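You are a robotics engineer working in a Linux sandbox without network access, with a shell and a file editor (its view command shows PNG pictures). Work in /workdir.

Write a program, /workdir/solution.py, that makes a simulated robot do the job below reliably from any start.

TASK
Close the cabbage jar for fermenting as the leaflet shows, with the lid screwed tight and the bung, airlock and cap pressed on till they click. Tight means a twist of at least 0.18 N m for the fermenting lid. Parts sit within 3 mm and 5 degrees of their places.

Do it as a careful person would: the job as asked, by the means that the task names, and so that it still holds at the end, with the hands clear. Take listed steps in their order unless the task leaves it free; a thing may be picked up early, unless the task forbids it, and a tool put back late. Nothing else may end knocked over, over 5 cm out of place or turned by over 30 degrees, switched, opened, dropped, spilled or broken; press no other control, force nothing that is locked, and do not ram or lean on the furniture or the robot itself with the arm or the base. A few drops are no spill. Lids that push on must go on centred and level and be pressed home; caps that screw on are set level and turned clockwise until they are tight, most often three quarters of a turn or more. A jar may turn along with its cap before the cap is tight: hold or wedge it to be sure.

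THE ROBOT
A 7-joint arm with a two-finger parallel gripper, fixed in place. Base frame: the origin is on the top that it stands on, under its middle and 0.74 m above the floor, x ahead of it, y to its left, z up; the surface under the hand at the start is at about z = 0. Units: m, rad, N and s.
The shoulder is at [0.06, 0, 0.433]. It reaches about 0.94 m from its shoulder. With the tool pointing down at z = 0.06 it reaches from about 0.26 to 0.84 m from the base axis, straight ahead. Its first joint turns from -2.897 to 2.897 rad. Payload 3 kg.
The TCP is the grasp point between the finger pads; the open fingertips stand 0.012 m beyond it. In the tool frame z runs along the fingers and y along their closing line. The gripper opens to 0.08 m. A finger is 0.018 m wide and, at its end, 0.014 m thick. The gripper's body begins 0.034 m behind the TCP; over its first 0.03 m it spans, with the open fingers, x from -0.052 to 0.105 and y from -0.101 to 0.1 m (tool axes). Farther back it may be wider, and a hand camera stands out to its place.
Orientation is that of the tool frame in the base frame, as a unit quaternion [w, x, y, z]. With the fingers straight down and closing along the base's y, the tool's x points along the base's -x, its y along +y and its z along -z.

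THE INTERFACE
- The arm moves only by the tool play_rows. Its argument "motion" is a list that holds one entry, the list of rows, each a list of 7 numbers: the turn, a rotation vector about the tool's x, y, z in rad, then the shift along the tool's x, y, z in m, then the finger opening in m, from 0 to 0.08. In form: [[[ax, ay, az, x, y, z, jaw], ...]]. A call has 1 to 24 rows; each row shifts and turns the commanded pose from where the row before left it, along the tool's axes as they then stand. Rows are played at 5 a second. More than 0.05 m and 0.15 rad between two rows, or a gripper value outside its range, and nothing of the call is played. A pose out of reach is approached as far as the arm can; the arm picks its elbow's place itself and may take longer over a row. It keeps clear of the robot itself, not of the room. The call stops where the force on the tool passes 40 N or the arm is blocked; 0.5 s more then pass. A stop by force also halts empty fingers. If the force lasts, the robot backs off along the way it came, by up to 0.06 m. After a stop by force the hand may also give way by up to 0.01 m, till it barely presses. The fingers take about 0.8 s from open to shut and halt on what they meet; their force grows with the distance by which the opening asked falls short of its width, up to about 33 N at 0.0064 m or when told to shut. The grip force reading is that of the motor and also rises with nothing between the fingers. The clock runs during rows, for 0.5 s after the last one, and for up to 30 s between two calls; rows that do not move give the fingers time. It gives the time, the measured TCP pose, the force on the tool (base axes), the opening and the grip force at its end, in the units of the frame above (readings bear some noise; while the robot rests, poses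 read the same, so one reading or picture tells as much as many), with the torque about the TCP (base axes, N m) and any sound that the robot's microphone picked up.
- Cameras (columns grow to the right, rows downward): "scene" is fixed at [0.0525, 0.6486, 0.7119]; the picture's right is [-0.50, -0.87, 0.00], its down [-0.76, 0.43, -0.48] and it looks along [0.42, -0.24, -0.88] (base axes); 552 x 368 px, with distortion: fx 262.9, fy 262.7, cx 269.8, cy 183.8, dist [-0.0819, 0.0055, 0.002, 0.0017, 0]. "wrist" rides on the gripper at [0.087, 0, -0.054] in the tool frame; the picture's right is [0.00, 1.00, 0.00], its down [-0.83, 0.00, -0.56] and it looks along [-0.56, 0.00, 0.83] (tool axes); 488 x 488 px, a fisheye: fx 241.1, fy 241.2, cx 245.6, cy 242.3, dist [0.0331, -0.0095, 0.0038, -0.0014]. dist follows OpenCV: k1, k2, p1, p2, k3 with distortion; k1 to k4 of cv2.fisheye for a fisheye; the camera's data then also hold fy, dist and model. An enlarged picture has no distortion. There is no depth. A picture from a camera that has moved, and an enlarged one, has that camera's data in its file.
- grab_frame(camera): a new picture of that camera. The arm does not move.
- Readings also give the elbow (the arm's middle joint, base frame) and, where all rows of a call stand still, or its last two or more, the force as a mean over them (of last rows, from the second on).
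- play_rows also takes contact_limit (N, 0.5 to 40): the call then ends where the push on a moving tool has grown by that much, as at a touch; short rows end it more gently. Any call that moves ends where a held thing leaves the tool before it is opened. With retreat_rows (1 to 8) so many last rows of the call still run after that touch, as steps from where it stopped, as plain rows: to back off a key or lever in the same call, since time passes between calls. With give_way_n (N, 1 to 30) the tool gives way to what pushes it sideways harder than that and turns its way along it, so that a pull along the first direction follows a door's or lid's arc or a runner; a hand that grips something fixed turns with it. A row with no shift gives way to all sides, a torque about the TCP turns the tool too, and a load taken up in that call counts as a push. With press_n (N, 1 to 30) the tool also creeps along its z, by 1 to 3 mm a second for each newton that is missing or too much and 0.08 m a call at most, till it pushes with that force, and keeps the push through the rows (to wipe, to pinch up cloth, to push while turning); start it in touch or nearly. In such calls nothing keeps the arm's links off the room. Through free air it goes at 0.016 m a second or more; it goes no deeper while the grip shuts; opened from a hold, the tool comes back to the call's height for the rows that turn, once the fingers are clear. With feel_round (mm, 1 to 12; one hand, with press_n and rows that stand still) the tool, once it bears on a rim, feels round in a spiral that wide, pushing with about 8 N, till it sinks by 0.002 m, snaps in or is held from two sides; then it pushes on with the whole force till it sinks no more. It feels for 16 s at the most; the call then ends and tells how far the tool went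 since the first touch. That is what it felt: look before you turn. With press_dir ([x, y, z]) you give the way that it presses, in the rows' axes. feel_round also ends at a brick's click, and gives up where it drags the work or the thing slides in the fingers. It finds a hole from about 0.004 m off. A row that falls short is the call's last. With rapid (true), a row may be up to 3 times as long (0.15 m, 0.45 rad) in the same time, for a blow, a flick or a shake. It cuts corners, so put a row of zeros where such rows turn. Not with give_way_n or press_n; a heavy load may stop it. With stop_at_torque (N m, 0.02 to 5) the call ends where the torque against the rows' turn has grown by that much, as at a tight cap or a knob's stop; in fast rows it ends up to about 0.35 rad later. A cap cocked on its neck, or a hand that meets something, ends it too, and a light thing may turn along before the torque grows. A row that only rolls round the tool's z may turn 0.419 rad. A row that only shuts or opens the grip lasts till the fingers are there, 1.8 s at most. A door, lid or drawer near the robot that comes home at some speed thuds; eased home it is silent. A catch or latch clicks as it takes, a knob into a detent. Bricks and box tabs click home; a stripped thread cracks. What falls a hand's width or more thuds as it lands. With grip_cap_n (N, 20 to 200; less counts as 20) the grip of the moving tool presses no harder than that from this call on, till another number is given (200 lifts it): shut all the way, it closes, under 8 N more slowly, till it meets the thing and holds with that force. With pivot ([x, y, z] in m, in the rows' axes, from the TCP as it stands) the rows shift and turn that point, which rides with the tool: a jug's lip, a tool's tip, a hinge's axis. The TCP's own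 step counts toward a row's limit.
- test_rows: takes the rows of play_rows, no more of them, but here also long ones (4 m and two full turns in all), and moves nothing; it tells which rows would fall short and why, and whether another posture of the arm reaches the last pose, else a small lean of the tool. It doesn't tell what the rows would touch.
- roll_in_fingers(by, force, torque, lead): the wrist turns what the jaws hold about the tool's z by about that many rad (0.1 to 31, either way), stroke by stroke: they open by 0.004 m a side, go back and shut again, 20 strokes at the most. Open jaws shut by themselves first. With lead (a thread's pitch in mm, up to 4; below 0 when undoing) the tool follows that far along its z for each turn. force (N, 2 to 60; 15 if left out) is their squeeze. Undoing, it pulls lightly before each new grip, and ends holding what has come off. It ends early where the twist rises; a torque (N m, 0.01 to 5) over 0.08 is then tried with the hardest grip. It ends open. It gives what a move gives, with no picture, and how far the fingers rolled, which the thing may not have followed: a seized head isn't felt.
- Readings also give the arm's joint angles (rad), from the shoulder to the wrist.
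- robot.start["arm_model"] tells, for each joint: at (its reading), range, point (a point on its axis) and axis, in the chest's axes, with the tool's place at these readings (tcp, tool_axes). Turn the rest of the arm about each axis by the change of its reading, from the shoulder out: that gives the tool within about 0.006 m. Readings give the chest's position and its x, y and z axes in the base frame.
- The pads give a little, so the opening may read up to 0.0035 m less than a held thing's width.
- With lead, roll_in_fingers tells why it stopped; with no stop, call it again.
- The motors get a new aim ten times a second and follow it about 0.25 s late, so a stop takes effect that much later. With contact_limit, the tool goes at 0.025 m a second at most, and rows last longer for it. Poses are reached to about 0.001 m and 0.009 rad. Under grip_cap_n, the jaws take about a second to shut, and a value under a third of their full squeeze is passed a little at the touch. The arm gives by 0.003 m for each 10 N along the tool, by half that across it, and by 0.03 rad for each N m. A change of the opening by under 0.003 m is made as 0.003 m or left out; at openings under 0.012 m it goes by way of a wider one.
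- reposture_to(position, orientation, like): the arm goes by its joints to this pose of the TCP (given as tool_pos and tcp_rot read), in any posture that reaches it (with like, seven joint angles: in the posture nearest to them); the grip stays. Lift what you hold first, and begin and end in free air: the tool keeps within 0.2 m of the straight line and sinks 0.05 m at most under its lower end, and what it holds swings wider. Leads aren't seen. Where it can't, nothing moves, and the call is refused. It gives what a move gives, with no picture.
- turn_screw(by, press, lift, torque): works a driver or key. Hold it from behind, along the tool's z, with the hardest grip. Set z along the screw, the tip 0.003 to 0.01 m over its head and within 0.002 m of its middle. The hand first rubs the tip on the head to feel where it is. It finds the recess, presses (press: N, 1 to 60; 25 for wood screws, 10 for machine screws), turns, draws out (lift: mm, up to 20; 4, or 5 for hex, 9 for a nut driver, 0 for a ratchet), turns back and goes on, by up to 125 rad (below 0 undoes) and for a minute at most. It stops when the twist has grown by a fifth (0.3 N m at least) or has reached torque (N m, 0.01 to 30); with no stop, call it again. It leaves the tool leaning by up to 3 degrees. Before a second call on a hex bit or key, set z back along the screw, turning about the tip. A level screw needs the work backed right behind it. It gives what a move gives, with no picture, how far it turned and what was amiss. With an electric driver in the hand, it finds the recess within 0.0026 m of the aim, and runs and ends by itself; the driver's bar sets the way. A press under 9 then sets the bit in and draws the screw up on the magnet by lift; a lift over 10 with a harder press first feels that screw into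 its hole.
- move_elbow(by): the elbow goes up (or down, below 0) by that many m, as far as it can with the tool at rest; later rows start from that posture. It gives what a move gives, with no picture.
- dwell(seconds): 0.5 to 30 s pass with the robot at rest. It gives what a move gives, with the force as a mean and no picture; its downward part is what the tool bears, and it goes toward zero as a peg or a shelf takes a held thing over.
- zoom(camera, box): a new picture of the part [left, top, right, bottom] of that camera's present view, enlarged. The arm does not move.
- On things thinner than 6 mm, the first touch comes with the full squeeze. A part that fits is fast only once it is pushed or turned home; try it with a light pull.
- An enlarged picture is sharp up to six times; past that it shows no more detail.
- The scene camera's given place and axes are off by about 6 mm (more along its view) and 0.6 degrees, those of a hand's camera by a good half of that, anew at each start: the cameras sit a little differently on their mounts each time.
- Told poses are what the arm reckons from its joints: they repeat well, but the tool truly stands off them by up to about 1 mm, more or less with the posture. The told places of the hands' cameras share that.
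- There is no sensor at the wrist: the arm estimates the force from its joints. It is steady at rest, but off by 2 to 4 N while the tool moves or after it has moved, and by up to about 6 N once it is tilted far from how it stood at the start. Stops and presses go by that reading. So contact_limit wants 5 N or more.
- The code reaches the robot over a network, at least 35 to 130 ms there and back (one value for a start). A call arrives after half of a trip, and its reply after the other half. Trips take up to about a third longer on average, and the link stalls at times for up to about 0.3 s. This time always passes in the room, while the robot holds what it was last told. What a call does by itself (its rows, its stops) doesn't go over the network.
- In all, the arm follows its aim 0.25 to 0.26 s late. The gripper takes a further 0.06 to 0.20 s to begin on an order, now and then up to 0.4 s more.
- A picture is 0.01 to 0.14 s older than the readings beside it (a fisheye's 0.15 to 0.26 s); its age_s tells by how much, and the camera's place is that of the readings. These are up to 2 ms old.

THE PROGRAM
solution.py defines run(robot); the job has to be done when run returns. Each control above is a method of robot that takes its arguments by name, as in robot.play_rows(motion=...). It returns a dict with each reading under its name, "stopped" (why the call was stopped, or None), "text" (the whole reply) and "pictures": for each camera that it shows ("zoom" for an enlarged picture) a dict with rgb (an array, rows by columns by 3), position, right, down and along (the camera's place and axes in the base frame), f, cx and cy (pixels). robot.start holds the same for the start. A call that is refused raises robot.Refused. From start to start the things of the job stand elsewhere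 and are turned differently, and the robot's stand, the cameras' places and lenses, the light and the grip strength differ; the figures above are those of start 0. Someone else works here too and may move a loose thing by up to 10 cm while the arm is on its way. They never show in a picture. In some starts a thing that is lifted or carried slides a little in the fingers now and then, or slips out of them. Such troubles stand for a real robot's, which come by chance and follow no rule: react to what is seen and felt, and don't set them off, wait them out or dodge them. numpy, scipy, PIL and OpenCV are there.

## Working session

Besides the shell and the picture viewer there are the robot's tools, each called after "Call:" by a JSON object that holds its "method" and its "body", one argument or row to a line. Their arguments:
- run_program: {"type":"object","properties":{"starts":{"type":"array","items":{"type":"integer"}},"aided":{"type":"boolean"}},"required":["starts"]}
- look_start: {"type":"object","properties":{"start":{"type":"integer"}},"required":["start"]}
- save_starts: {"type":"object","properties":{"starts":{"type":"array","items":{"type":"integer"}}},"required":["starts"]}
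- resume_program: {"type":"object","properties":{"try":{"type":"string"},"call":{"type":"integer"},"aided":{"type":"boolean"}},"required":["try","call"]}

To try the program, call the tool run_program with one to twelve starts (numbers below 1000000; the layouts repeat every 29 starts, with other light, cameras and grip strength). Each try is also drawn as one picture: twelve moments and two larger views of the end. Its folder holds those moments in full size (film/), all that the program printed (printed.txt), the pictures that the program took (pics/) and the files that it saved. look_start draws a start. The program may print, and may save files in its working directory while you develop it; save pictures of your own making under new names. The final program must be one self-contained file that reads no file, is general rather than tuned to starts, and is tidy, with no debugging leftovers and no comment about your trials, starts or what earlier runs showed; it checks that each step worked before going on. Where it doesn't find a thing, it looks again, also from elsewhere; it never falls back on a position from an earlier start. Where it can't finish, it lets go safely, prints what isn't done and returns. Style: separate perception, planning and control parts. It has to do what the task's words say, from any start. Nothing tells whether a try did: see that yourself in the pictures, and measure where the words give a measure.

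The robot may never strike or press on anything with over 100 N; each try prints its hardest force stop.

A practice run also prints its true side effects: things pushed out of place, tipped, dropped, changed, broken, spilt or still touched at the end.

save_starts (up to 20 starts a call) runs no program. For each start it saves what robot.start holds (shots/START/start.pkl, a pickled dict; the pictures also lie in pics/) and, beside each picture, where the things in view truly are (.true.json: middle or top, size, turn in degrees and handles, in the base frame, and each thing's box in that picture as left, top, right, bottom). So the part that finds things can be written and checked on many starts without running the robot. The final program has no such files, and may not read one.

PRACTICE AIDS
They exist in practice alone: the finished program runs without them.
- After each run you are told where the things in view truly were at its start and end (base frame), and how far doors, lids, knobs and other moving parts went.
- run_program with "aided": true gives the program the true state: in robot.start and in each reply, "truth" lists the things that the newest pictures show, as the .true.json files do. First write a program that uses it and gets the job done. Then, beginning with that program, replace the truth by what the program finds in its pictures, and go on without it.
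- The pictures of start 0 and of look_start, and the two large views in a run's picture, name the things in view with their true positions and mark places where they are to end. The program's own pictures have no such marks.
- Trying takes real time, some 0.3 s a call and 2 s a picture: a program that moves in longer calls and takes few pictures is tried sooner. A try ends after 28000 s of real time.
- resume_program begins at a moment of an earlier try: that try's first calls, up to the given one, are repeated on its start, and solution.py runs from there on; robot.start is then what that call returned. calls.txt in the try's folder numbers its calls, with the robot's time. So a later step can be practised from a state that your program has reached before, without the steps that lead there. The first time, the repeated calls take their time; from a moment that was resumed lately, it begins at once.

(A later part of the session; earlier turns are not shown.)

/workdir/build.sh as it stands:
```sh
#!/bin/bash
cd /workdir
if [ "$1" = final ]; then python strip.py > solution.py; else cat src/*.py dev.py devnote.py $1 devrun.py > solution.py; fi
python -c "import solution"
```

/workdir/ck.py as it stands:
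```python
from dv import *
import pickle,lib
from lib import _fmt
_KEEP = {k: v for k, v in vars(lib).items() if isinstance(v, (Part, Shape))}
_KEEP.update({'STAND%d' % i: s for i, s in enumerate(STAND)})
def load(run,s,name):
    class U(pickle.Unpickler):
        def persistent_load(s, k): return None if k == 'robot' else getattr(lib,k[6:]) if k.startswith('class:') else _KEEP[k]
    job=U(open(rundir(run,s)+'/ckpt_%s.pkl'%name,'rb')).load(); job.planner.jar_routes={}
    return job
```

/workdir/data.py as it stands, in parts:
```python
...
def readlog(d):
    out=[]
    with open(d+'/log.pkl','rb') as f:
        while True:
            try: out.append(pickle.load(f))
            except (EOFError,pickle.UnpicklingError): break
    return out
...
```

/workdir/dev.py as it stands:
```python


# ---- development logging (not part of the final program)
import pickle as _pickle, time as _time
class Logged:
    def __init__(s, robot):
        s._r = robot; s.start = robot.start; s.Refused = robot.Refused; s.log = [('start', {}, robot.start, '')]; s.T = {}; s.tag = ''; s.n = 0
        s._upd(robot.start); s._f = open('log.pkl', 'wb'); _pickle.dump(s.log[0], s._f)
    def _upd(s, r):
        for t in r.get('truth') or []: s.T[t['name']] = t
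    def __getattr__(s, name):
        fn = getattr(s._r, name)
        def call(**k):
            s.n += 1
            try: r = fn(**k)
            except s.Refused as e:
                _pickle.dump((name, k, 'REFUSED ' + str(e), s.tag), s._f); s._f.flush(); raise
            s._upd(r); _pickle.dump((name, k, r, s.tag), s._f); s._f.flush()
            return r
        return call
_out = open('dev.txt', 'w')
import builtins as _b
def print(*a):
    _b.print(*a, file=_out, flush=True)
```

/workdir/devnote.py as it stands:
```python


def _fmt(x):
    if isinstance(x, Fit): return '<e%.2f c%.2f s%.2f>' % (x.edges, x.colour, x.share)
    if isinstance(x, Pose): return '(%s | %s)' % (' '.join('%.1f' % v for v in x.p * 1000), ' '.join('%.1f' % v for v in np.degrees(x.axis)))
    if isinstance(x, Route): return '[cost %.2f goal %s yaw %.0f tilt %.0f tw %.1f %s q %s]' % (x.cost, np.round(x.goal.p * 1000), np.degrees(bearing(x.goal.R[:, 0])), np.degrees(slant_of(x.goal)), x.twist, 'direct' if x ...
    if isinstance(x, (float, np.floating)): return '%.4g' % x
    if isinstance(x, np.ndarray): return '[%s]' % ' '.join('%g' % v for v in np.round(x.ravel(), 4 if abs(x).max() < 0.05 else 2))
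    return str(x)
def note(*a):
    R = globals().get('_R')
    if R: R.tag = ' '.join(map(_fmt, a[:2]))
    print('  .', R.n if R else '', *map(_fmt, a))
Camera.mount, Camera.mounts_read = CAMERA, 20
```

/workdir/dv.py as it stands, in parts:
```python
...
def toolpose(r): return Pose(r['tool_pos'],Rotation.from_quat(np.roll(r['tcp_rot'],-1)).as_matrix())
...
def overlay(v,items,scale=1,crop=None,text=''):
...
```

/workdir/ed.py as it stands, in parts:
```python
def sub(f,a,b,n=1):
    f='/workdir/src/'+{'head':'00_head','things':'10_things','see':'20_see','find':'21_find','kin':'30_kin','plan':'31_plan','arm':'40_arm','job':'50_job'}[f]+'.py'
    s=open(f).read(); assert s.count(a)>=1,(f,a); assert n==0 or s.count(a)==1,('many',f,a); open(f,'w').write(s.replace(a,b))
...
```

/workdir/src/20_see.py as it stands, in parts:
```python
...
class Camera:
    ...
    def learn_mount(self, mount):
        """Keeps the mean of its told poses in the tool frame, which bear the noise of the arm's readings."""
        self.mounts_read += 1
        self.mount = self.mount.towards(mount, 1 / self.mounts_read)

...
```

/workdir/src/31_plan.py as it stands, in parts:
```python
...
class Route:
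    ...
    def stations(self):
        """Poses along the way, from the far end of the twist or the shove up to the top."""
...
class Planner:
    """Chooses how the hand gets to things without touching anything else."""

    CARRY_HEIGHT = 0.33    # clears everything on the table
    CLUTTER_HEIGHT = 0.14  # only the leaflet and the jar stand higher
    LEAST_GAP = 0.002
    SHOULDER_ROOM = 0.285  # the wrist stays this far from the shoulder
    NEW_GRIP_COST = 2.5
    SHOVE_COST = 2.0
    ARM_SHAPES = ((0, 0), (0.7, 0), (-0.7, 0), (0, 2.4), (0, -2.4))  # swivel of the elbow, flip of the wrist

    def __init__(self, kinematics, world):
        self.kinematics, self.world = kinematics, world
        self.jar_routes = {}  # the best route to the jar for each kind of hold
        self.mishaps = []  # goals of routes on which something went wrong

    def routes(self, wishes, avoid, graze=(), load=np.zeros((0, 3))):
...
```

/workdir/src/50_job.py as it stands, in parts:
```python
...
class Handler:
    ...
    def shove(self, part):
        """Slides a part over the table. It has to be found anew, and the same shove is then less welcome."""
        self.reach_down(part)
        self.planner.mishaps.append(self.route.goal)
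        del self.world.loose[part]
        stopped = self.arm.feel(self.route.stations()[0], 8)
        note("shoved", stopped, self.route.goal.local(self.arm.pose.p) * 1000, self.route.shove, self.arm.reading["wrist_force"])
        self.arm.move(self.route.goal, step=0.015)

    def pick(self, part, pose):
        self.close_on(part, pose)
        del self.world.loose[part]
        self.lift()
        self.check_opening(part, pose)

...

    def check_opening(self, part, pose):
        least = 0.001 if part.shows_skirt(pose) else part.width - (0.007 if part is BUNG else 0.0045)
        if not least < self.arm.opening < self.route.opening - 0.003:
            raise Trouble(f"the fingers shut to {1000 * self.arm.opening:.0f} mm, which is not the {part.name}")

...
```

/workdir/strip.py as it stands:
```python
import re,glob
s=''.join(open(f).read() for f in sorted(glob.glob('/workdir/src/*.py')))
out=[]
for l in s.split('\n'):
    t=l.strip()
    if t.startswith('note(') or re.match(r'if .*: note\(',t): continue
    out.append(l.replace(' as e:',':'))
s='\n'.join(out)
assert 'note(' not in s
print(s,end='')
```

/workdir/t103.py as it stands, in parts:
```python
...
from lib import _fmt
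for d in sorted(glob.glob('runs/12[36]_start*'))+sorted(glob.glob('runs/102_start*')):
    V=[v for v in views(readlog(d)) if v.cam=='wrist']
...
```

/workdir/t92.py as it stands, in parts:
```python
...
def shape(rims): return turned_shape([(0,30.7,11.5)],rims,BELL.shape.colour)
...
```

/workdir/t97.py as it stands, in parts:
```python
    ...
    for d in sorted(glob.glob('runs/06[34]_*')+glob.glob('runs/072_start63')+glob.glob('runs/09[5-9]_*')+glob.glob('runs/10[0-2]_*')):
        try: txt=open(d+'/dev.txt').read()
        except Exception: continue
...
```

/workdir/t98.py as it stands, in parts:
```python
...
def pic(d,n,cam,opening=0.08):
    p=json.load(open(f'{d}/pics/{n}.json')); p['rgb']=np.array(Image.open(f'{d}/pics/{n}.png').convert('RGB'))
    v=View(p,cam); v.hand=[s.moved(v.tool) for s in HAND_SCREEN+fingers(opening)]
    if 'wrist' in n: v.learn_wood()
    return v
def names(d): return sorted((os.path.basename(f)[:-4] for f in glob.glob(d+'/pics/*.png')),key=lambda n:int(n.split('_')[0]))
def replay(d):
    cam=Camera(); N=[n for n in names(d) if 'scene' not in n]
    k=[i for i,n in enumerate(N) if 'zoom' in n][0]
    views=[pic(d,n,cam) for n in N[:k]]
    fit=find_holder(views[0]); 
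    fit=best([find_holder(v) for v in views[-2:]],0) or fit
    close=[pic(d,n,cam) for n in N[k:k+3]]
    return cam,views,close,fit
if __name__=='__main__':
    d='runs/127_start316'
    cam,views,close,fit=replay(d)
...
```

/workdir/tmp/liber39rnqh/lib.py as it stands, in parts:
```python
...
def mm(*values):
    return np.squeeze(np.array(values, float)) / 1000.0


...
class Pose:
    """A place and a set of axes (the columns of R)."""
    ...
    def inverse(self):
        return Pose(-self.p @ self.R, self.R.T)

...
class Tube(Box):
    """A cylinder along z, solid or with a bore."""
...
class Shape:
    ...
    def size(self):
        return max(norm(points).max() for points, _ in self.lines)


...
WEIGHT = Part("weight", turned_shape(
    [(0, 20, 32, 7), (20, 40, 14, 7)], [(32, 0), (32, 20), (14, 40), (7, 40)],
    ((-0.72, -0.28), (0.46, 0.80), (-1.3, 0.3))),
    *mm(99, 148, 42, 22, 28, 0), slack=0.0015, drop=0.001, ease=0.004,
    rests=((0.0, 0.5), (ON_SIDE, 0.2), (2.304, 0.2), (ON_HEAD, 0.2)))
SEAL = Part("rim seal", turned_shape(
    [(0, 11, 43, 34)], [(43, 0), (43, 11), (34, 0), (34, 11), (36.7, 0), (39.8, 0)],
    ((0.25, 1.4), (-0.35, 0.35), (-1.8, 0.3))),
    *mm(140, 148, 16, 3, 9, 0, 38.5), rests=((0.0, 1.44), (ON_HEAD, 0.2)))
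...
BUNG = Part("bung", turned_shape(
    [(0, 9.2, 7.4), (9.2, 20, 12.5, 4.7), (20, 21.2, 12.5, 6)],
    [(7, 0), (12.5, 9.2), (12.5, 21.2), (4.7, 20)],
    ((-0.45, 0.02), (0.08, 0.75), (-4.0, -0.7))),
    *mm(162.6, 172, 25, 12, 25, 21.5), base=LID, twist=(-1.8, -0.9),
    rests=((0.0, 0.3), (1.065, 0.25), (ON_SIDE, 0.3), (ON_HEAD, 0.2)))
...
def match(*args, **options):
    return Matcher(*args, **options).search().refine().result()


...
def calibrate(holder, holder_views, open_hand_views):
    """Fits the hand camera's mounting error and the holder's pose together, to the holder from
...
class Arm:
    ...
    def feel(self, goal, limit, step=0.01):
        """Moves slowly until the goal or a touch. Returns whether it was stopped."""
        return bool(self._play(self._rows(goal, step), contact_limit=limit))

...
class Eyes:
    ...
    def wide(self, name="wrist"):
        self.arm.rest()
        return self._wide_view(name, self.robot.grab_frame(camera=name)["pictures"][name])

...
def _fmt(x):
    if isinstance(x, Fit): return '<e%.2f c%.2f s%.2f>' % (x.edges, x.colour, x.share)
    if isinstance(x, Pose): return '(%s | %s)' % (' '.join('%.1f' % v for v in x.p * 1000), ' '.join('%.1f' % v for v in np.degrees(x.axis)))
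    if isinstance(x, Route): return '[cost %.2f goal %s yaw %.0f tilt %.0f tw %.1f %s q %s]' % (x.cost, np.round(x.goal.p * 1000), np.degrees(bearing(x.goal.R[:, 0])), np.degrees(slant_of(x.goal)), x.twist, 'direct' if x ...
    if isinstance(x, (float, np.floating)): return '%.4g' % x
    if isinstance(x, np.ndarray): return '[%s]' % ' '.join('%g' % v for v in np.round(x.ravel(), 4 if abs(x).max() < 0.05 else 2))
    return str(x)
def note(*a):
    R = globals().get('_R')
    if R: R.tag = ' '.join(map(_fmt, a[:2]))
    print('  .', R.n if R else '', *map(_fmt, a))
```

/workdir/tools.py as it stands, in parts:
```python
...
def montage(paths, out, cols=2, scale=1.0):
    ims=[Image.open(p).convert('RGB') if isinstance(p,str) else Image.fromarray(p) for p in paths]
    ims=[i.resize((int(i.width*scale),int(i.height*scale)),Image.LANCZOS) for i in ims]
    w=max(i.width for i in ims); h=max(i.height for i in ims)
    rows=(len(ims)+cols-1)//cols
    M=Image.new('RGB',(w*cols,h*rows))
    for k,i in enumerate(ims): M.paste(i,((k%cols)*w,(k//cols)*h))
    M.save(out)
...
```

```bash
cd /workdir && python - <<'E'
from ed import *
sub('plan','SHOVE_COST = 2.0','SHOVE_COST = 3.5')
sub('job','        stopped = self.arm.feel(self.route.stations()[0], 8)\n        note("shoved", stopped, ','        self.arm.feel(self.route.stations()[0], 8)\n        note("shoved", ')
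sub('job','''    def pick(self, part, pose):
''','''    def pick(self, part, pose):
        """Grips a loose part and lifts it, and checks that it has come along."""
''')
sub('job','''    def check_opening(self, part, pose):
''','''    def check_opening(self, part, pose):
        """The fingers must stand about as far apart as the part is wide."""
''')
E
cat > t106.py <<'E'
from t98 import *
from lib import _fmt
d='runs/127_start316'
cam,views_,close,fit=replay(d)
r=pickle.load(open('shots/316/start.pkl','rb')); cam.mounts_read=0
cam.learn_mount(toolpose(r).inverse()@views_[0].told)
h=calibrate(fit.pose,close,views_); print(_fmt(h),(cam.error*1000).round(1))
for n in ('452','462'):
    v=pic(d,n+'_zoom',cam,0.033)
    f=match([v],BUNG.shape,Pose((0.3643,0.0039,0.1626)),(0.006,0.004,0.004,0.01,0.01,0),screens=[Tube(*mm(130,172,21.8),pose=Pose((0.3643,0.0039,0)))]); print(n,_fmt(f),_fmt(f.pose))
import collections
res=collections.defaultdict(list)
for d in sorted(glob.glob('runs/12[36]_start*'))+sorted(glob.glob('runs/10[02]_start*')):
    log=readlog(d)
    for m in re.finditer(r'\. (\d+) gripped (follower disc|weight|rim seal|lid|bung|airlock|bell|cap) ([\d.]+)',open(d+'/dev.txt').read()):
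        n=int(m.group(1))
        if n+1<len(log) and isinstance(log[n+1][2],dict) and 'opening' in log[n+1][2] and not log[n+1][2].get('stopped'): res[m.group(2)].append((float(m.group(3)),log[n+1][2]['opening']))
for k,v in res.items():
    v=np.array(v)*1000; print(k,len(v),'min at grip %.1f, after %.1f, largest drop %.1f'%(v[:,0].min(),v[:,1].min(),(v[:,0]-v[:,1]).max()),np.sort(v[:,1])[:4].round(1))
E
timeout 200 python t106.py 2>&1 | cut -c1-200 | head -20; awk 'length>120 && !/note\(/' src/*.py; sed -n '/def to_loose/,/def _to_grips/p' src/31_plan.py
```

```text
  .  calibrated 3 6 [np.float64(0.25936037522006455), np.float64(0.14216860601707473)]
(364.0 3.9 0.5 | 0.0 0.0 57.3) [ -2.6   3.3 -12.4   1.3  13.3   2.5]
452 <e0.85 c0.32 s0.86> (364.7 4.3 163.4 | 0.8 0.1 57.3)
462 <e0.85 c0.37 s0.86> (364.6 4.4 163.9 | 0.8 0.1 57.3)
follower disc 23 min at grip 10.6, after 10.6, largest drop 0.0 [10.6 10.6 10.7 10.7]
weight 27 min at grip 25.5, after 25.5, largest drop 0.4 [25.5 25.5 25.6 25.6]
rim seal 21 min at grip 8.5, after 8.5, largest drop 0.0 [8.5 8.5 8.5 8.5]
lid 20 min at grip 43.2, after 43.2, largest drop 0.4 [43.2 43.2 43.6 43.7]
bung 33 min at grip 20.6, after 20.6, largest drop 0.3 [20.6 20.8 21.4 21.6]
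airlock 52 min at grip 32.4, after 32.4, largest drop 0.7 [32.4 32.5 32.5 32.7]
bell 26 min at grip 16.9, after 21.6, largest drop 0.2 [21.6 21.8 21.8 21.8]
cap 20 min at grip 38.4, after 38.4, largest drop 0.0 [38.4 38.5 38.6 38.7]
    def to_loose(self, part, pose):
        """Routes to grip a loose part, or to shove it to where that is easier; whichever is better first."""
        yield from heapq.merge(self.to_part(part, pose), self.to_shove(part, pose), key=lambda route: route.cost)
        yield from self.to_cornered(part, pose)

    def to_cornered(self, part, pose):
        """Routes to any grip that gets a part out of a tight corner, if need be with the hand off to one side."""
        rated = [(grip, self._regrip_cost(part, grip[0])) for grip in any_grips(part, round(pose.lean, 3), fine=True)]
        yield from self._to_grips(part, pose, rated, sides=(0, 0.5, -0.5, 1, -1))

    def to_shove(self, part, pose):
        """Routes on which the shut fingers slide a hemmed-in airlock endwise, out to where it has room.
        It is too long to be gripped well by its ends, as other parts can be."""
        others, middle, wishes = self.world.obstacles(but=part) + self.world.jar(), part.middle(pose), []
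        if part is not AIRLOCK or is_round(pose.lean) or part.spot(pose)[2] > 0.005 or distance(others, middle) > 0.05:
            return []
        skin = np.concatenate([solid.skin(0.008) for solid in part.shape.at(pose)])
        for end, veer in itertools.product((pose.axis, -pose.axis), (0, 0.15, -0.15)):
            way = bearing(-end) + veer
            shifts = np.arange(0.02, 0.2, 0.01)[:, None] * heading(way)
            free = np.cumprod([clearance(skin + shift, others) > -0.003 for shift in shifts]) > 0
            lengths = norm(shifts[free & (self._room(flat(middle + shifts), others) > 0.06)])[:1] + 0.012
            start, blunt = middle + end * part.height / 2 - 0.027 * heading(way), end @ pose.axis > 0
            for length, side, tilt, off in itertools.product(lengths, (1, -1), TILTS, mm(0, 4, -4, 8, -8)):
                goal = Pose(start, hand_down(way + side * np.pi / 2, tilt)) @ Pose((off, 0, -0.007))
                cost = self.SHOVE_COST + 0.4 * abs(tilt) + 3 * abs(veer) + 5 * length + 60 * abs(off) + (not blunt)
                if blunt or not off:
                    wishes.append(Route(goal, -0.055 * goal.axis, 0.0, cost, shove=side * length))
        return self.routes(wishes, others)

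    def _room(self, spots, solids):
        """How far some spots on the table are from the solids, and from where it was not seen bare."""
        return np.minimum(self.world.table.room(spots) + 0.03, distance(solids, spots + Z * 0.02))

    def _to_grips(self, part, pose, rated_grips, sides=(0,)):
```

```bash
cd /workdir && rm -rf tmp/src_132 && cp -r src tmp/src_132 && ./build.sh final && cp solution.py tmp/final_132.py && grep -c "note(" solution.py; wc -l solution.py; python -m pyflakes solution.py 2>&1 | head -5
```

```text
0
2450 solution.py
python3.13: No module named pyflakes
```

Call:
{"method": "run_program", "body": {
  "starts": [319,320,327,347,321]
}}

```text
start 319: the program ran to its end; ended at 634 s after 381 calls; force stops 0; side effects: none; picture: runs/132_start319/film.png
truly, at the start (base frame, m): follower disc middle [0.067, 0.604, 0.025], turned 113.0 degrees; stoneware weight middle [0.248, 0.79, 0.02], turned -61.0 degrees; rim seal middle [0.034, 0.787, 0.006], turned 141.0 degrees; airlock bell middle [0.279, 0.345, 0.016], turned 39.0 degrees; fermenting lid middle [0.027, 0.479, 0.021], turned 175.0 degrees; rubber bung middle [0.198, 0.327, 0.011], turned 63.0 degrees; airlock middle [0.394, 0.377, 0.017], turned 112.0 degrees; airlock cap middle [0.408, 0.252, 0.008], turned -145.0 degrees; cabbage jar middle [0.255, 0.46, 0.079], turned -90.0 degrees; drying block middle [0.24, 0.13, 0.011], turned -90.0 degrees
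truly, at the end (base frame, m): airlock bell middle [0.255, 0.462, 0.217], turned -66.0 degrees; fermenting lid middle [0.255, 0.461, 0.151], turned -173.0 degrees; rubber bung middle [0.255, 0.461, 0.173], turned 96.0 degrees; airlock middle [0.255, 0.461, 0.206], turned 60.0 degrees; airlock cap middle [0.255, 0.461, 0.243], turned -145.0 degrees; cabbage jar middle [0.255, 0.461, 0.079], turned -90.0 degrees; leaflet middle [0.588, 0.507, 0.133], turned -86.0 degrees
lid: the fingers shut to 39 mm, which is not the lid
The jar is closed.

start 320: the program ran to its end; ended at 701 s after 426 calls; force stops 0; side effects: none; picture: runs/132_start320/film.png
truly, at the start (base frame, m): follower disc middle [0.574, 0.28, 0.025], turned 26.0 degrees; stoneware weight middle [0.655, 0.339, 0.02], turned -40.0 degrees; rim seal middle [0.563, 0.649, 0.006], turned 128.0 degrees; airlock bell middle [0.184, 0.086, 0.016], turned -177.0 degrees; fermenting lid middle [0.281, 0.399, 0.021], turned -9.0 degrees; rubber bung middle [0.323, 0.112, 0.011], turned -111.0 degrees; airlock middle [0.37, 0.134, 0.017], turned -107.0 degrees; airlock cap middle [0.38, 0.015, 0.008], turned 13.0 degrees; cabbage jar middle [0.435, 0.216, 0.079], turned -135.0 degrees
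truly, at the end (base frame, m): follower disc middle [0.435, 0.216, 0.119], turned -144.0 degrees; stoneware weight middle [0.435, 0.215, 0.119], turned 47.0 degrees; airlock bell middle [0.437, 0.217, 0.217], turned 123.0 degrees; fermenting lid middle [0.435, 0.216, 0.151], turned -6.0 degrees; rubber bung middle [0.435, 0.216, 0.173], turned -13.0 degrees; airlock middle [0.435, 0.216, 0.206], turned 43.0 degrees; airlock cap middle [0.436, 0.216, 0.243], turned 43.0 degrees; cabbage jar middle [0.435, 0.216, 0.079], turned -140.0 degrees; leaflet middle [0.708, 0.081, 0.133], turned -145.0 degrees
The jar is closed.

start 327: the program ran to its end; ended at 676 s after 391 calls; force stops 0; side effects: none; picture: runs/132_start327/film.png
truly, at the start (base frame, m): follower disc middle [0.634, 0.487, 0.025], turned 135.0 degrees; stoneware weight middle [0.416, 0.346, 0.02], turned -142.0 degrees; rim seal middle [0.764, 0.454, 0.006], turned -159.0 degrees; airlock bell middle [0.563, 0.114, 0.016], turned -24.0 degrees; fermenting lid middle [0.671, 0.316, 0.021], turned -26.0 degrees; rubber bung middle [0.417, 0.066, 0.011], turned -96.0 degrees; airlock middle [0.329, 0.078, 0.017], turned -47.0 degrees; airlock cap middle [0.207, 0.182, 0.008], turned -115.0 degrees
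truly, at the end (base frame, m): follower disc middle [0.506, 0.216, 0.119], turned 160.0 degrees; stoneware weight middle [0.506, 0.216, 0.119], turned -118.0 degrees; airlock bell middle [0.505, 0.217, 0.217], turned -174.0 degrees; fermenting lid middle [0.506, 0.216, 0.151], turned -98.0 degrees; rubber bung middle [0.506, 0.216, 0.173], turned -99.0 degrees; airlock middle [0.506, 0.216, 0.206], turned 15.0 degrees; airlock cap middle [0.506, 0.215, 0.242], turned 65.0 degrees; cabbage jar middle [0.506, 0.216, 0.079], turned -140.0 degrees; leaflet middle [0.805, 0.05, 0.133], turned -141.0 degrees
The jar is closed.

start 347: the program ran to its end; ended at 732 s after 429 calls; force stops 1, the hardest at 40 N; side effects: none; picture: runs/132_start347/film.png
truly, at the start (base frame, m): follower disc middle [0.551, 0.328, 0.025], turned -135.0 degrees; stoneware weight middle [0.439, 0.488, 0.02], turned -62.0 degrees; rim seal middle [0.589, 0.581, 0.006], turned 124.0 degrees; airlock bell middle [0.32, 0.083, 0.016], turned -43.0 degrees; fermenting lid middle [0.303, 0.342, 0.021], turned 14.0 degrees; rubber bung middle [0.361, 0.111, 0.011], turned -136.0 degrees; airlock middle [0.338, 0.18, 0.017], turned 120.0 degrees; airlock cap middle [0.325, -0.096, 0.008], turned -85.0 degrees; leaflet middle [0.667, 0.167, 0.133], turned -132.0 degrees; cabbage jar middle [0.435, 0.216, 0.079], turned -135.0 degrees
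truly, at the end (base frame, m): follower disc middle [0.434, 0.216, 0.119], turned -109.0 degrees; stoneware weight middle [0.434, 0.215, 0.119], turned 52.0 degrees; airlock bell middle [0.435, 0.217, 0.217], turned 18.0 degrees; fermenting lid middle [0.435, 0.216, 0.151], turned 33.0 degrees; rubber bung middle [0.435, 0.216, 0.173], turned -153.0 degrees; airlock middle [0.435, 0.216, 0.206], turned 40.0 degrees; airlock cap middle [0.435, 0.216, 0.243], turned -55.0 degrees; cabbage jar middle [0.435, 0.216, 0.079], turned -140.0 degrees; leaflet middle [0.667, 0.167, 0.133], turned -132.0 degrees
bung: the hand touched something as it turned
The jar is closed.

start 321: the program ran to its end; ended at 761 s after 446 calls; force stops 0; side effects: none; picture: runs/132_start321/film.png
truly, at the start (base frame, m): follower disc middle [0.267, 0.198, 0.025], turned 116.0 degrees; stoneware weight middle [0.461, 0.13, 0.02], turned 91.0 degrees; rim seal middle [0.508, 0.396, 0.006], turned 141.0 degrees; airlock bell middle [0.236, 0.061, 0.016], turned 141.0 degrees; fermenting lid middle [0.684, 0.139, 0.021], turned 58.0 degrees; rubber bung middle [0.404, -0.094, 0.011], turned -161.0 degrees; airlock middle [0.449, -0.117, 0.017], turned 62.0 degrees; airlock cap middle [0.239, -0.223, 0.008], turned -160.0 degrees; cabbage jar middle [0.364, 0.004, 0.079], turned -135.0 degrees
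truly, at the end (base frame, m): stoneware weight middle [0.364, 0.003, 0.119], turned -49.0 degrees; airlock bell middle [0.365, 0.003, 0.218], turned 143.0 degrees; fermenting lid middle [0.364, 0.004, 0.151], turned 91.0 degrees; rubber bung middle [0.364, 0.004, 0.173], turned -95.0 degrees; airlock middle [0.365, 0.004, 0.207], turned -14.0 degrees; airlock cap middle [0.365, 0.004, 0.243], turned -100.0 degrees; cabbage jar middle [0.364, 0.004, 0.079], turned -140.0 degrees; leaflet middle [0.65, -0.168, 0.133], turned -130.0 degrees
The jar is closed.
```

Call:
{"method": "run_program", "body": {
  "starts": [322,323,324,325,326]
}}

```text
start 322: the program ran to its end; ended at 674 s after 408 calls; force stops 0; side effects: none; picture: runs/133_start322/film.png
truly, at the start (base frame, m): follower disc middle [0.516, 0.321, 0.025], turned -12.0 degrees; stoneware weight middle [0.636, 0.538, 0.02], turned -75.0 degrees; rim seal middle [0.747, 0.467, 0.006], turned 130.0 degrees; airlock bell middle [0.179, 0.021, 0.016], turned 24.0 degrees; fermenting lid middle [0.68, 0.297, 0.021], turned -121.0 degrees; rubber bung middle [0.423, 0.209, 0.011], turned 56.0 degrees; airlock middle [0.409, -0.021, 0.017], turned -139.0 degrees; airlock cap middle [0.308, -0.189, 0.008], turned -15.0 degrees
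truly, at the end (base frame, m): follower disc middle [0.505, 0.146, 0.119], turned 57.0 degrees; stoneware weight middle [0.506, 0.146, 0.119], turned 69.0 degrees; airlock bell middle [0.506, 0.145, 0.217], turned -111.0 degrees; fermenting lid middle [0.506, 0.145, 0.151], turned 106.0 degrees; rubber bung middle [0.506, 0.145, 0.173], turned -166.0 degrees; airlock middle [0.506, 0.145, 0.206], turned 23.0 degrees; airlock cap middle [0.506, 0.145, 0.242], turned -15.0 degrees; cabbage jar middle [0.506, 0.145, 0.079], turned -140.0 degrees; leaflet middle [0.738, -0.029, 0.133], turned -128.0 degrees
The jar is closed.

start 323: the program ran to its end; ended at 743 s after 431 calls; force stops 0; side effects: none; picture: runs/133_start323/film.png
truly, at the start (base frame, m): follower disc middle [0.312, 0.397, 0.025], turned -127.0 degrees; stoneware weight middle [0.206, 0.416, 0.02], turned -167.0 degrees; rim seal middle [0.292, 0.666, 0.006], turned 39.0 degrees; airlock bell middle [0.32, 0.06, 0.016], turned 1.0 degrees; fermenting lid middle [0.33, 0.526, 0.021], turned 24.0 degrees; rubber bung middle [0.103, 0.226, 0.011], turned -61.0 degrees; airlock middle [0.248, 0.08, 0.017], turned -173.0 degrees; airlock cap middle [0.404, -0.149, 0.008], turned -80.0 degrees; cabbage jar middle [0.255, 0.26, 0.079], turned -90.0 degrees
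truly, at the end (base frame, m): airlock bell middle [0.256, 0.262, 0.218], turned 15.0 degrees; fermenting lid middle [0.255, 0.26, 0.151], turned -153.0 degrees; rubber bung middle [0.255, 0.26, 0.174], turned -70.0 degrees; airlock middle [0.256, 0.261, 0.207], turned 38.0 degrees; airlock cap middle [0.256, 0.261, 0.243], turned -20.0 degrees; cabbage jar middle [0.255, 0.26, 0.079], turned -95.0 degrees; leaflet middle [0.552, 0.347, 0.133], turned -86.0 degrees
The jar is closed.

start 324: the program ran to its end; ended at 843 s after 475 calls; force stops 0; side effects: none; picture: runs/133_start324/film.png
truly, at the start (base frame, m): follower disc middle [0.343, -0.446, 0.025], turned -132.0 degrees; stoneware weight middle [0.106, -0.566, 0.02], turned -176.0 degrees; rim seal middle [0.476, -0.417, 0.006], turned -83.0 degrees; airlock bell middle [0.183, -0.282, 0.016], turned -131.0 degrees; fermenting lid middle [0.434, -0.733, 0.021], turned 150.0 degrees; rubber bung middle [-0.205, -0.16, 0.011], turned -125.0 degrees; airlock middle [0.03, -0.218, 0.017], turned -21.0 degrees; airlock cap middle [0.119, -0.271, 0.008], turned -117.0 degrees; cabbage jar middle [0.11, -0.4, 0.079], turned 135.0 degrees
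truly, at the end (base frame, m): airlock bell middle [0.11, -0.398, 0.217], turned 111.0 degrees; fermenting lid middle [0.11, -0.4, 0.151], turned -71.0 degrees; rubber bung middle [0.11, -0.399, 0.173], turned 12.0 degrees; airlock middle [0.109, -0.399, 0.206], turned -98.0 degrees; airlock cap middle [0.109, -0.399, 0.243], turned 109.0 degrees; cabbage jar middle [0.11, -0.4, 0.079], turned 130.0 degrees; leaflet middle [-0.071, -0.684, 0.133], turned 131.0 degrees
weight: it slipped out of the fingers
bung: it slipped out of the fingers
The jar is closed.

start 325: the program ran to its end; ended at 734 s after 432 calls; force stops 0; side effects: none; picture: runs/133_start325/film.png
truly, at the start (base frame, m): follower disc middle [0.277, 0.093, 0.025], turned -166.0 degrees; stoneware weight middle [0.724, 0.429, 0.02], turned 8.0 degrees; rim seal middle [0.338, 0.264, 0.006], turned -27.0 degrees; airlock bell middle [0.384, -0.088, 0.016], turned 14.0 degrees; fermenting lid middle [0.686, 0.155, 0.021], turned 141.0 degrees; rubber bung middle [0.336, -0.136, 0.011], turned -130.0 degrees; airlock middle [0.431, -0.149, 0.017], turned 141.0 degrees; airlock cap middle [0.083, -0.338, 0.008], turned -56.0 degrees; cabbage jar middle [0.4, 0.039, 0.079], turned -135.0 degrees
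truly, at the end (base frame, m): follower disc middle [0.399, 0.039, 0.119], turned 22.0 degrees; stoneware weight middle [0.4, 0.039, 0.119], turned 153.0 degrees; airlock bell middle [0.4, 0.038, 0.217], turned -33.0 degrees; fermenting lid middle [0.4, 0.039, 0.151], turned 23.0 degrees; rubber bung middle [0.4, 0.039, 0.173], turned 16.0 degrees; airlock middle [0.4, 0.039, 0.206], turned -22.0 degrees; airlock cap middle [0.4, 0.039, 0.243], turned -57.0 degrees; cabbage jar middle [0.4, 0.039, 0.079], turned -140.0 degrees; leaflet middle [0.618, -0.206, 0.133], turned -135.0 degrees
The jar is closed.

start 326: the program ran to its end; ended at 692 s after 404 calls; force stops 0; side effects: none; picture: runs/133_start326/film.png
truly, at the start (base frame, m): follower disc middle [0.318, 0.251, 0.025], turned 65.0 degrees; stoneware weight middle [0.64, 0.179, 0.02], turned -149.0 degrees; rim seal middle [0.61, 0.587, 0.006], turned -154.0 degrees; airlock bell middle [0.414, -0.013, 0.016], turned -68.0 degrees; fermenting lid middle [0.549, 0.419, 0.021], turned -73.0 degrees; rubber bung middle [0.35, -0.046, 0.011], turned -68.0 degrees; airlock middle [0.258, 0.083, 0.017], turned -151.0 degrees; airlock cap middle [0.217, -0.18, 0.008], turned 142.0 degrees; cabbage jar middle [0.435, 0.145, 0.079], turned -135.0 degrees
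truly, at the end (base frame, m): follower disc middle [0.435, 0.146, 0.119], turned 30.0 degrees; stoneware weight middle [0.435, 0.145, 0.119], turned -162.0 degrees; airlock bell middle [0.435, 0.146, 0.217], turned 171.0 degrees; fermenting lid middle [0.435, 0.145, 0.151], turned -25.0 degrees; rubber bung middle [0.435, 0.145, 0.173], turned -29.0 degrees; airlock middle [0.435, 0.145, 0.206], turned 0.0 degrees; airlock cap middle [0.435, 0.146, 0.243], turned -155.0 degrees; cabbage jar middle [0.435, 0.145, 0.079], turned -139.0 degrees; leaflet middle [0.706, -0.032, 0.133], turned -128.0 degrees
The jar is closed.
```

```bash
cd /workdir; for s in 319 321 347; do ls runs/132_start$s/pics/*_zoom.png | sed 's/.*\///;s/_zoom.png//' | sort -n | tr '\n' ' '; echo; done; ls runs/132_start319/film | head -20
```

```text
024 028 031 041 055 074 078 087 102 123 126 135 150 162 165 174 194 208 223 244 247 256 269 287 290 298 311 345 348 357 369 382 385 394 406 422 425 
023 027 030 040 054 072 076 085 099 117 121 130 143 155 159 173 188 203 223 226 235 247 264 279 290 293 302 327 338 363 376 408 412 421 434 447 450 460 472 488 491 
024 028 031 041 055 079 083 092 107 123 127 137 151 163 167 177 190 205 221 224 233 246 263 281 292 296 304 323 349 362 394 397 406 418 431 434 442 455 470 473 
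00_0s.png
01_31s.png
02_78s.png
03_102s.png
04_131s.png
05_166s.png
06_220s.png
07_276s.png
08_342s.png
09_425s.png
10_529s.png
11_634s.png
```

```bash
cd /workdir && cat > t107.py <<'E'
from t98 import *
from lib import _fmt
import lib; lib.note=lambda *a:None
J={319:(255,461),320:(435,216),327:(506,216),347:(435,216),321:(364,4),322:(506,145),323:(255,260),324:(110,-400),325:(400,39),326:(435,145)}
ims=[];ends=[]
for s,xy in J.items():
    d=glob.glob('runs/13[23]_start%d'%s)[0]
    cam,views_,close,fit=replay(d); calibrate(fit.pose,close,views_)
    Zs=[n for n in names(d) if 'zoom' in n][3:]
    over=[n for n in Zs if abs((p:=json.load(open(f'{d}/pics/{n}.json')))['position'][2]-0.397)<0.004 and p['along'][2]<-0.8]
    pairs=[[pic(d,n,cam) for n in over[i:i+2]] for i in range(0,min(len(over)-1,12),2)]
    seat=lambda part:Pose(mm(*xy,0)+Z*part.seat)
    sp=(0.0015,0.0015,0.0015,0.02,0.02,0)
    fits=[match(p,SEAL.shape,seat(SEAL),sp) for p in pairs]; k=int(np.argmax([f.score for f in fits]))
    fw=match(pairs[k],WEIGHT.shape,seat(WEIGHT),sp)
    print(s,'seal',_fmt(fits[k]),_fmt(seat(SEAL).inverse()@fits[k].pose),'weight',_fmt(fw),_fmt(seat(WEIGHT).inverse()@fw.pose))
    ims.append(overlay(pairs[k][0],[],scale=380/pairs[k][0].size[0],text=str(s)))
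    ends.append(np.array(Image.open(sorted(glob.glob(d+'/film/*.png'))[-1]).convert('RGB')))
montage(ims,'tmp/m_seal.png',cols=5); montage(ends,'tmp/m_end.png',cols=4,scale=480/ends[0].shape[1])
E
timeout 500 python t107.py 2>&1 | cut -c1-200 | head -20
```

```text
319 seal <e0.94 c0.99 s1.00> (0.2 -0.1 0.2 | 0.0 -0.0 57.3) weight <e0.67 c0.63 s1.00> (-0.3 -0.3 -0.2 | -0.1 -0.1 57.3)
320 seal <e0.81 c0.96 s1.00> (1.3 0.8 -0.9 | -0.1 -0.1 57.3) weight <e0.53 c0.61 s1.00> (1.4 0.0 -1.3 | -0.3 0.1 57.3)
327 seal <e0.96 c0.99 s1.00> (0.1 0.2 -0.1 | 0.0 0.1 57.3) weight <e0.67 c0.60 s1.00> (-0.4 -0.1 -0.5 | 0.1 -0.0 57.3)
347 seal <e0.93 c0.98 s1.00> (-0.3 -0.2 -0.6 | -0.0 0.0 57.3) weight <e0.62 c0.59 s1.00> (-0.3 -0.2 -0.9 | -0.3 0.0 57.3)
321 seal <e0.93 c0.99 s1.00> (0.6 -0.4 -0.3 | -0.1 -0.0 57.3) weight <e0.65 c0.62 s1.00> (0.5 -1.4 -0.6 | 0.1 -0.1 57.3)
322 seal <e0.95 c0.98 s1.00> (-0.6 0.5 -0.8 | 0.2 -0.2 57.3) weight <e0.68 c0.61 s1.00> (-0.7 1.8 -1.1 | 0.1 -0.0 57.3)
323 seal <e0.98 c0.98 s1.00> (-0.3 0.2 -0.3 | -0.1 0.1 57.3) weight <e0.65 c0.60 s1.00> (-0.1 0.2 -0.7 | 0.0 0.0 57.3)
324 seal <e0.94 c0.99 s1.00> (-1.3 0.8 -0.4 | 0.2 -0.1 57.3) weight <e0.64 c0.61 s1.00> (-1.0 1.3 -0.7 | 0.1 -0.2 57.3)
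325 seal <e0.88 c0.98 s1.00> (-0.5 0.6 0.0 | -0.1 -0.1 57.3) weight <e0.58 c0.61 s1.00> (-0.1 0.2 -0.4 | 0.1 -0.0 57.3)
326 seal <e0.97 c0.99 s1.00> (0.5 0.9 -0.1 | -0.1 -0.1 57.3) weight <e0.67 c0.63 s1.00> (0.9 0.9 -0.5 | -0.2 -0.1 57.3)
```

View /workdir/tmp/m_seal.png

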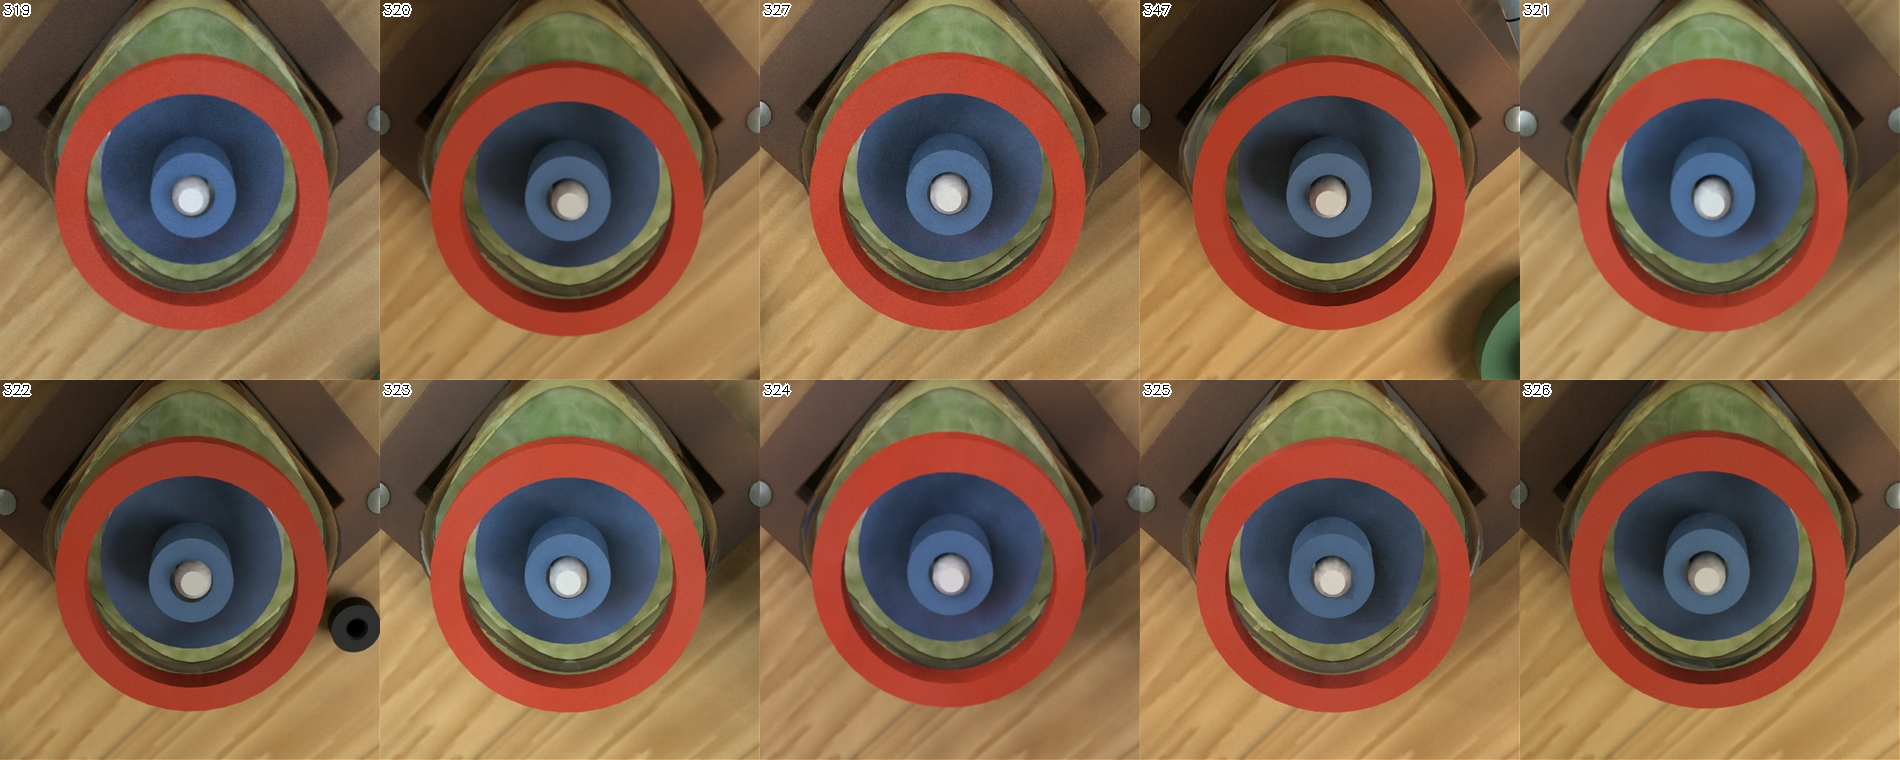

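View /workdir/tmp/m_end.png

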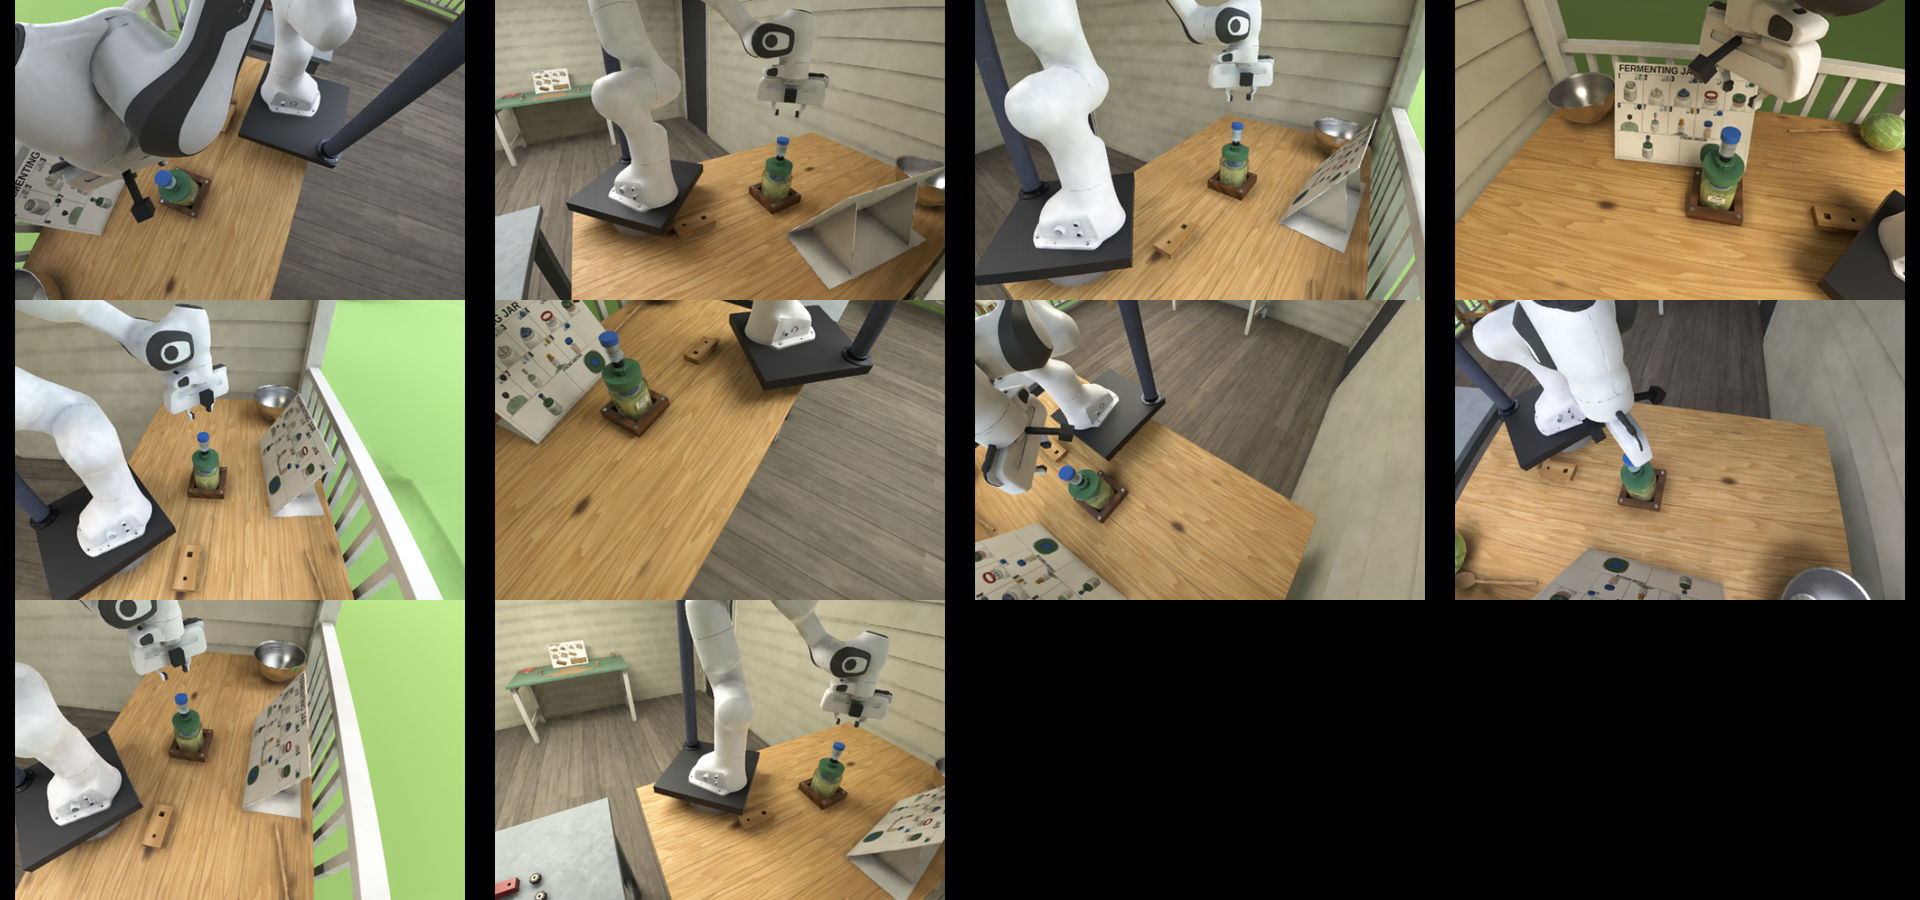

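```bash
cd /workdir && cmp solution.py tmp/final_132.py && echo same && python -c "import ast;ast.parse(open('solution.py').read());print('parses')" && wc -l solution.py && grep -nE "open\(|pickle|truth|imwrite|np\.load|np\.save" solution.py | head
```

```text
same
parses
2450 solution.py
```

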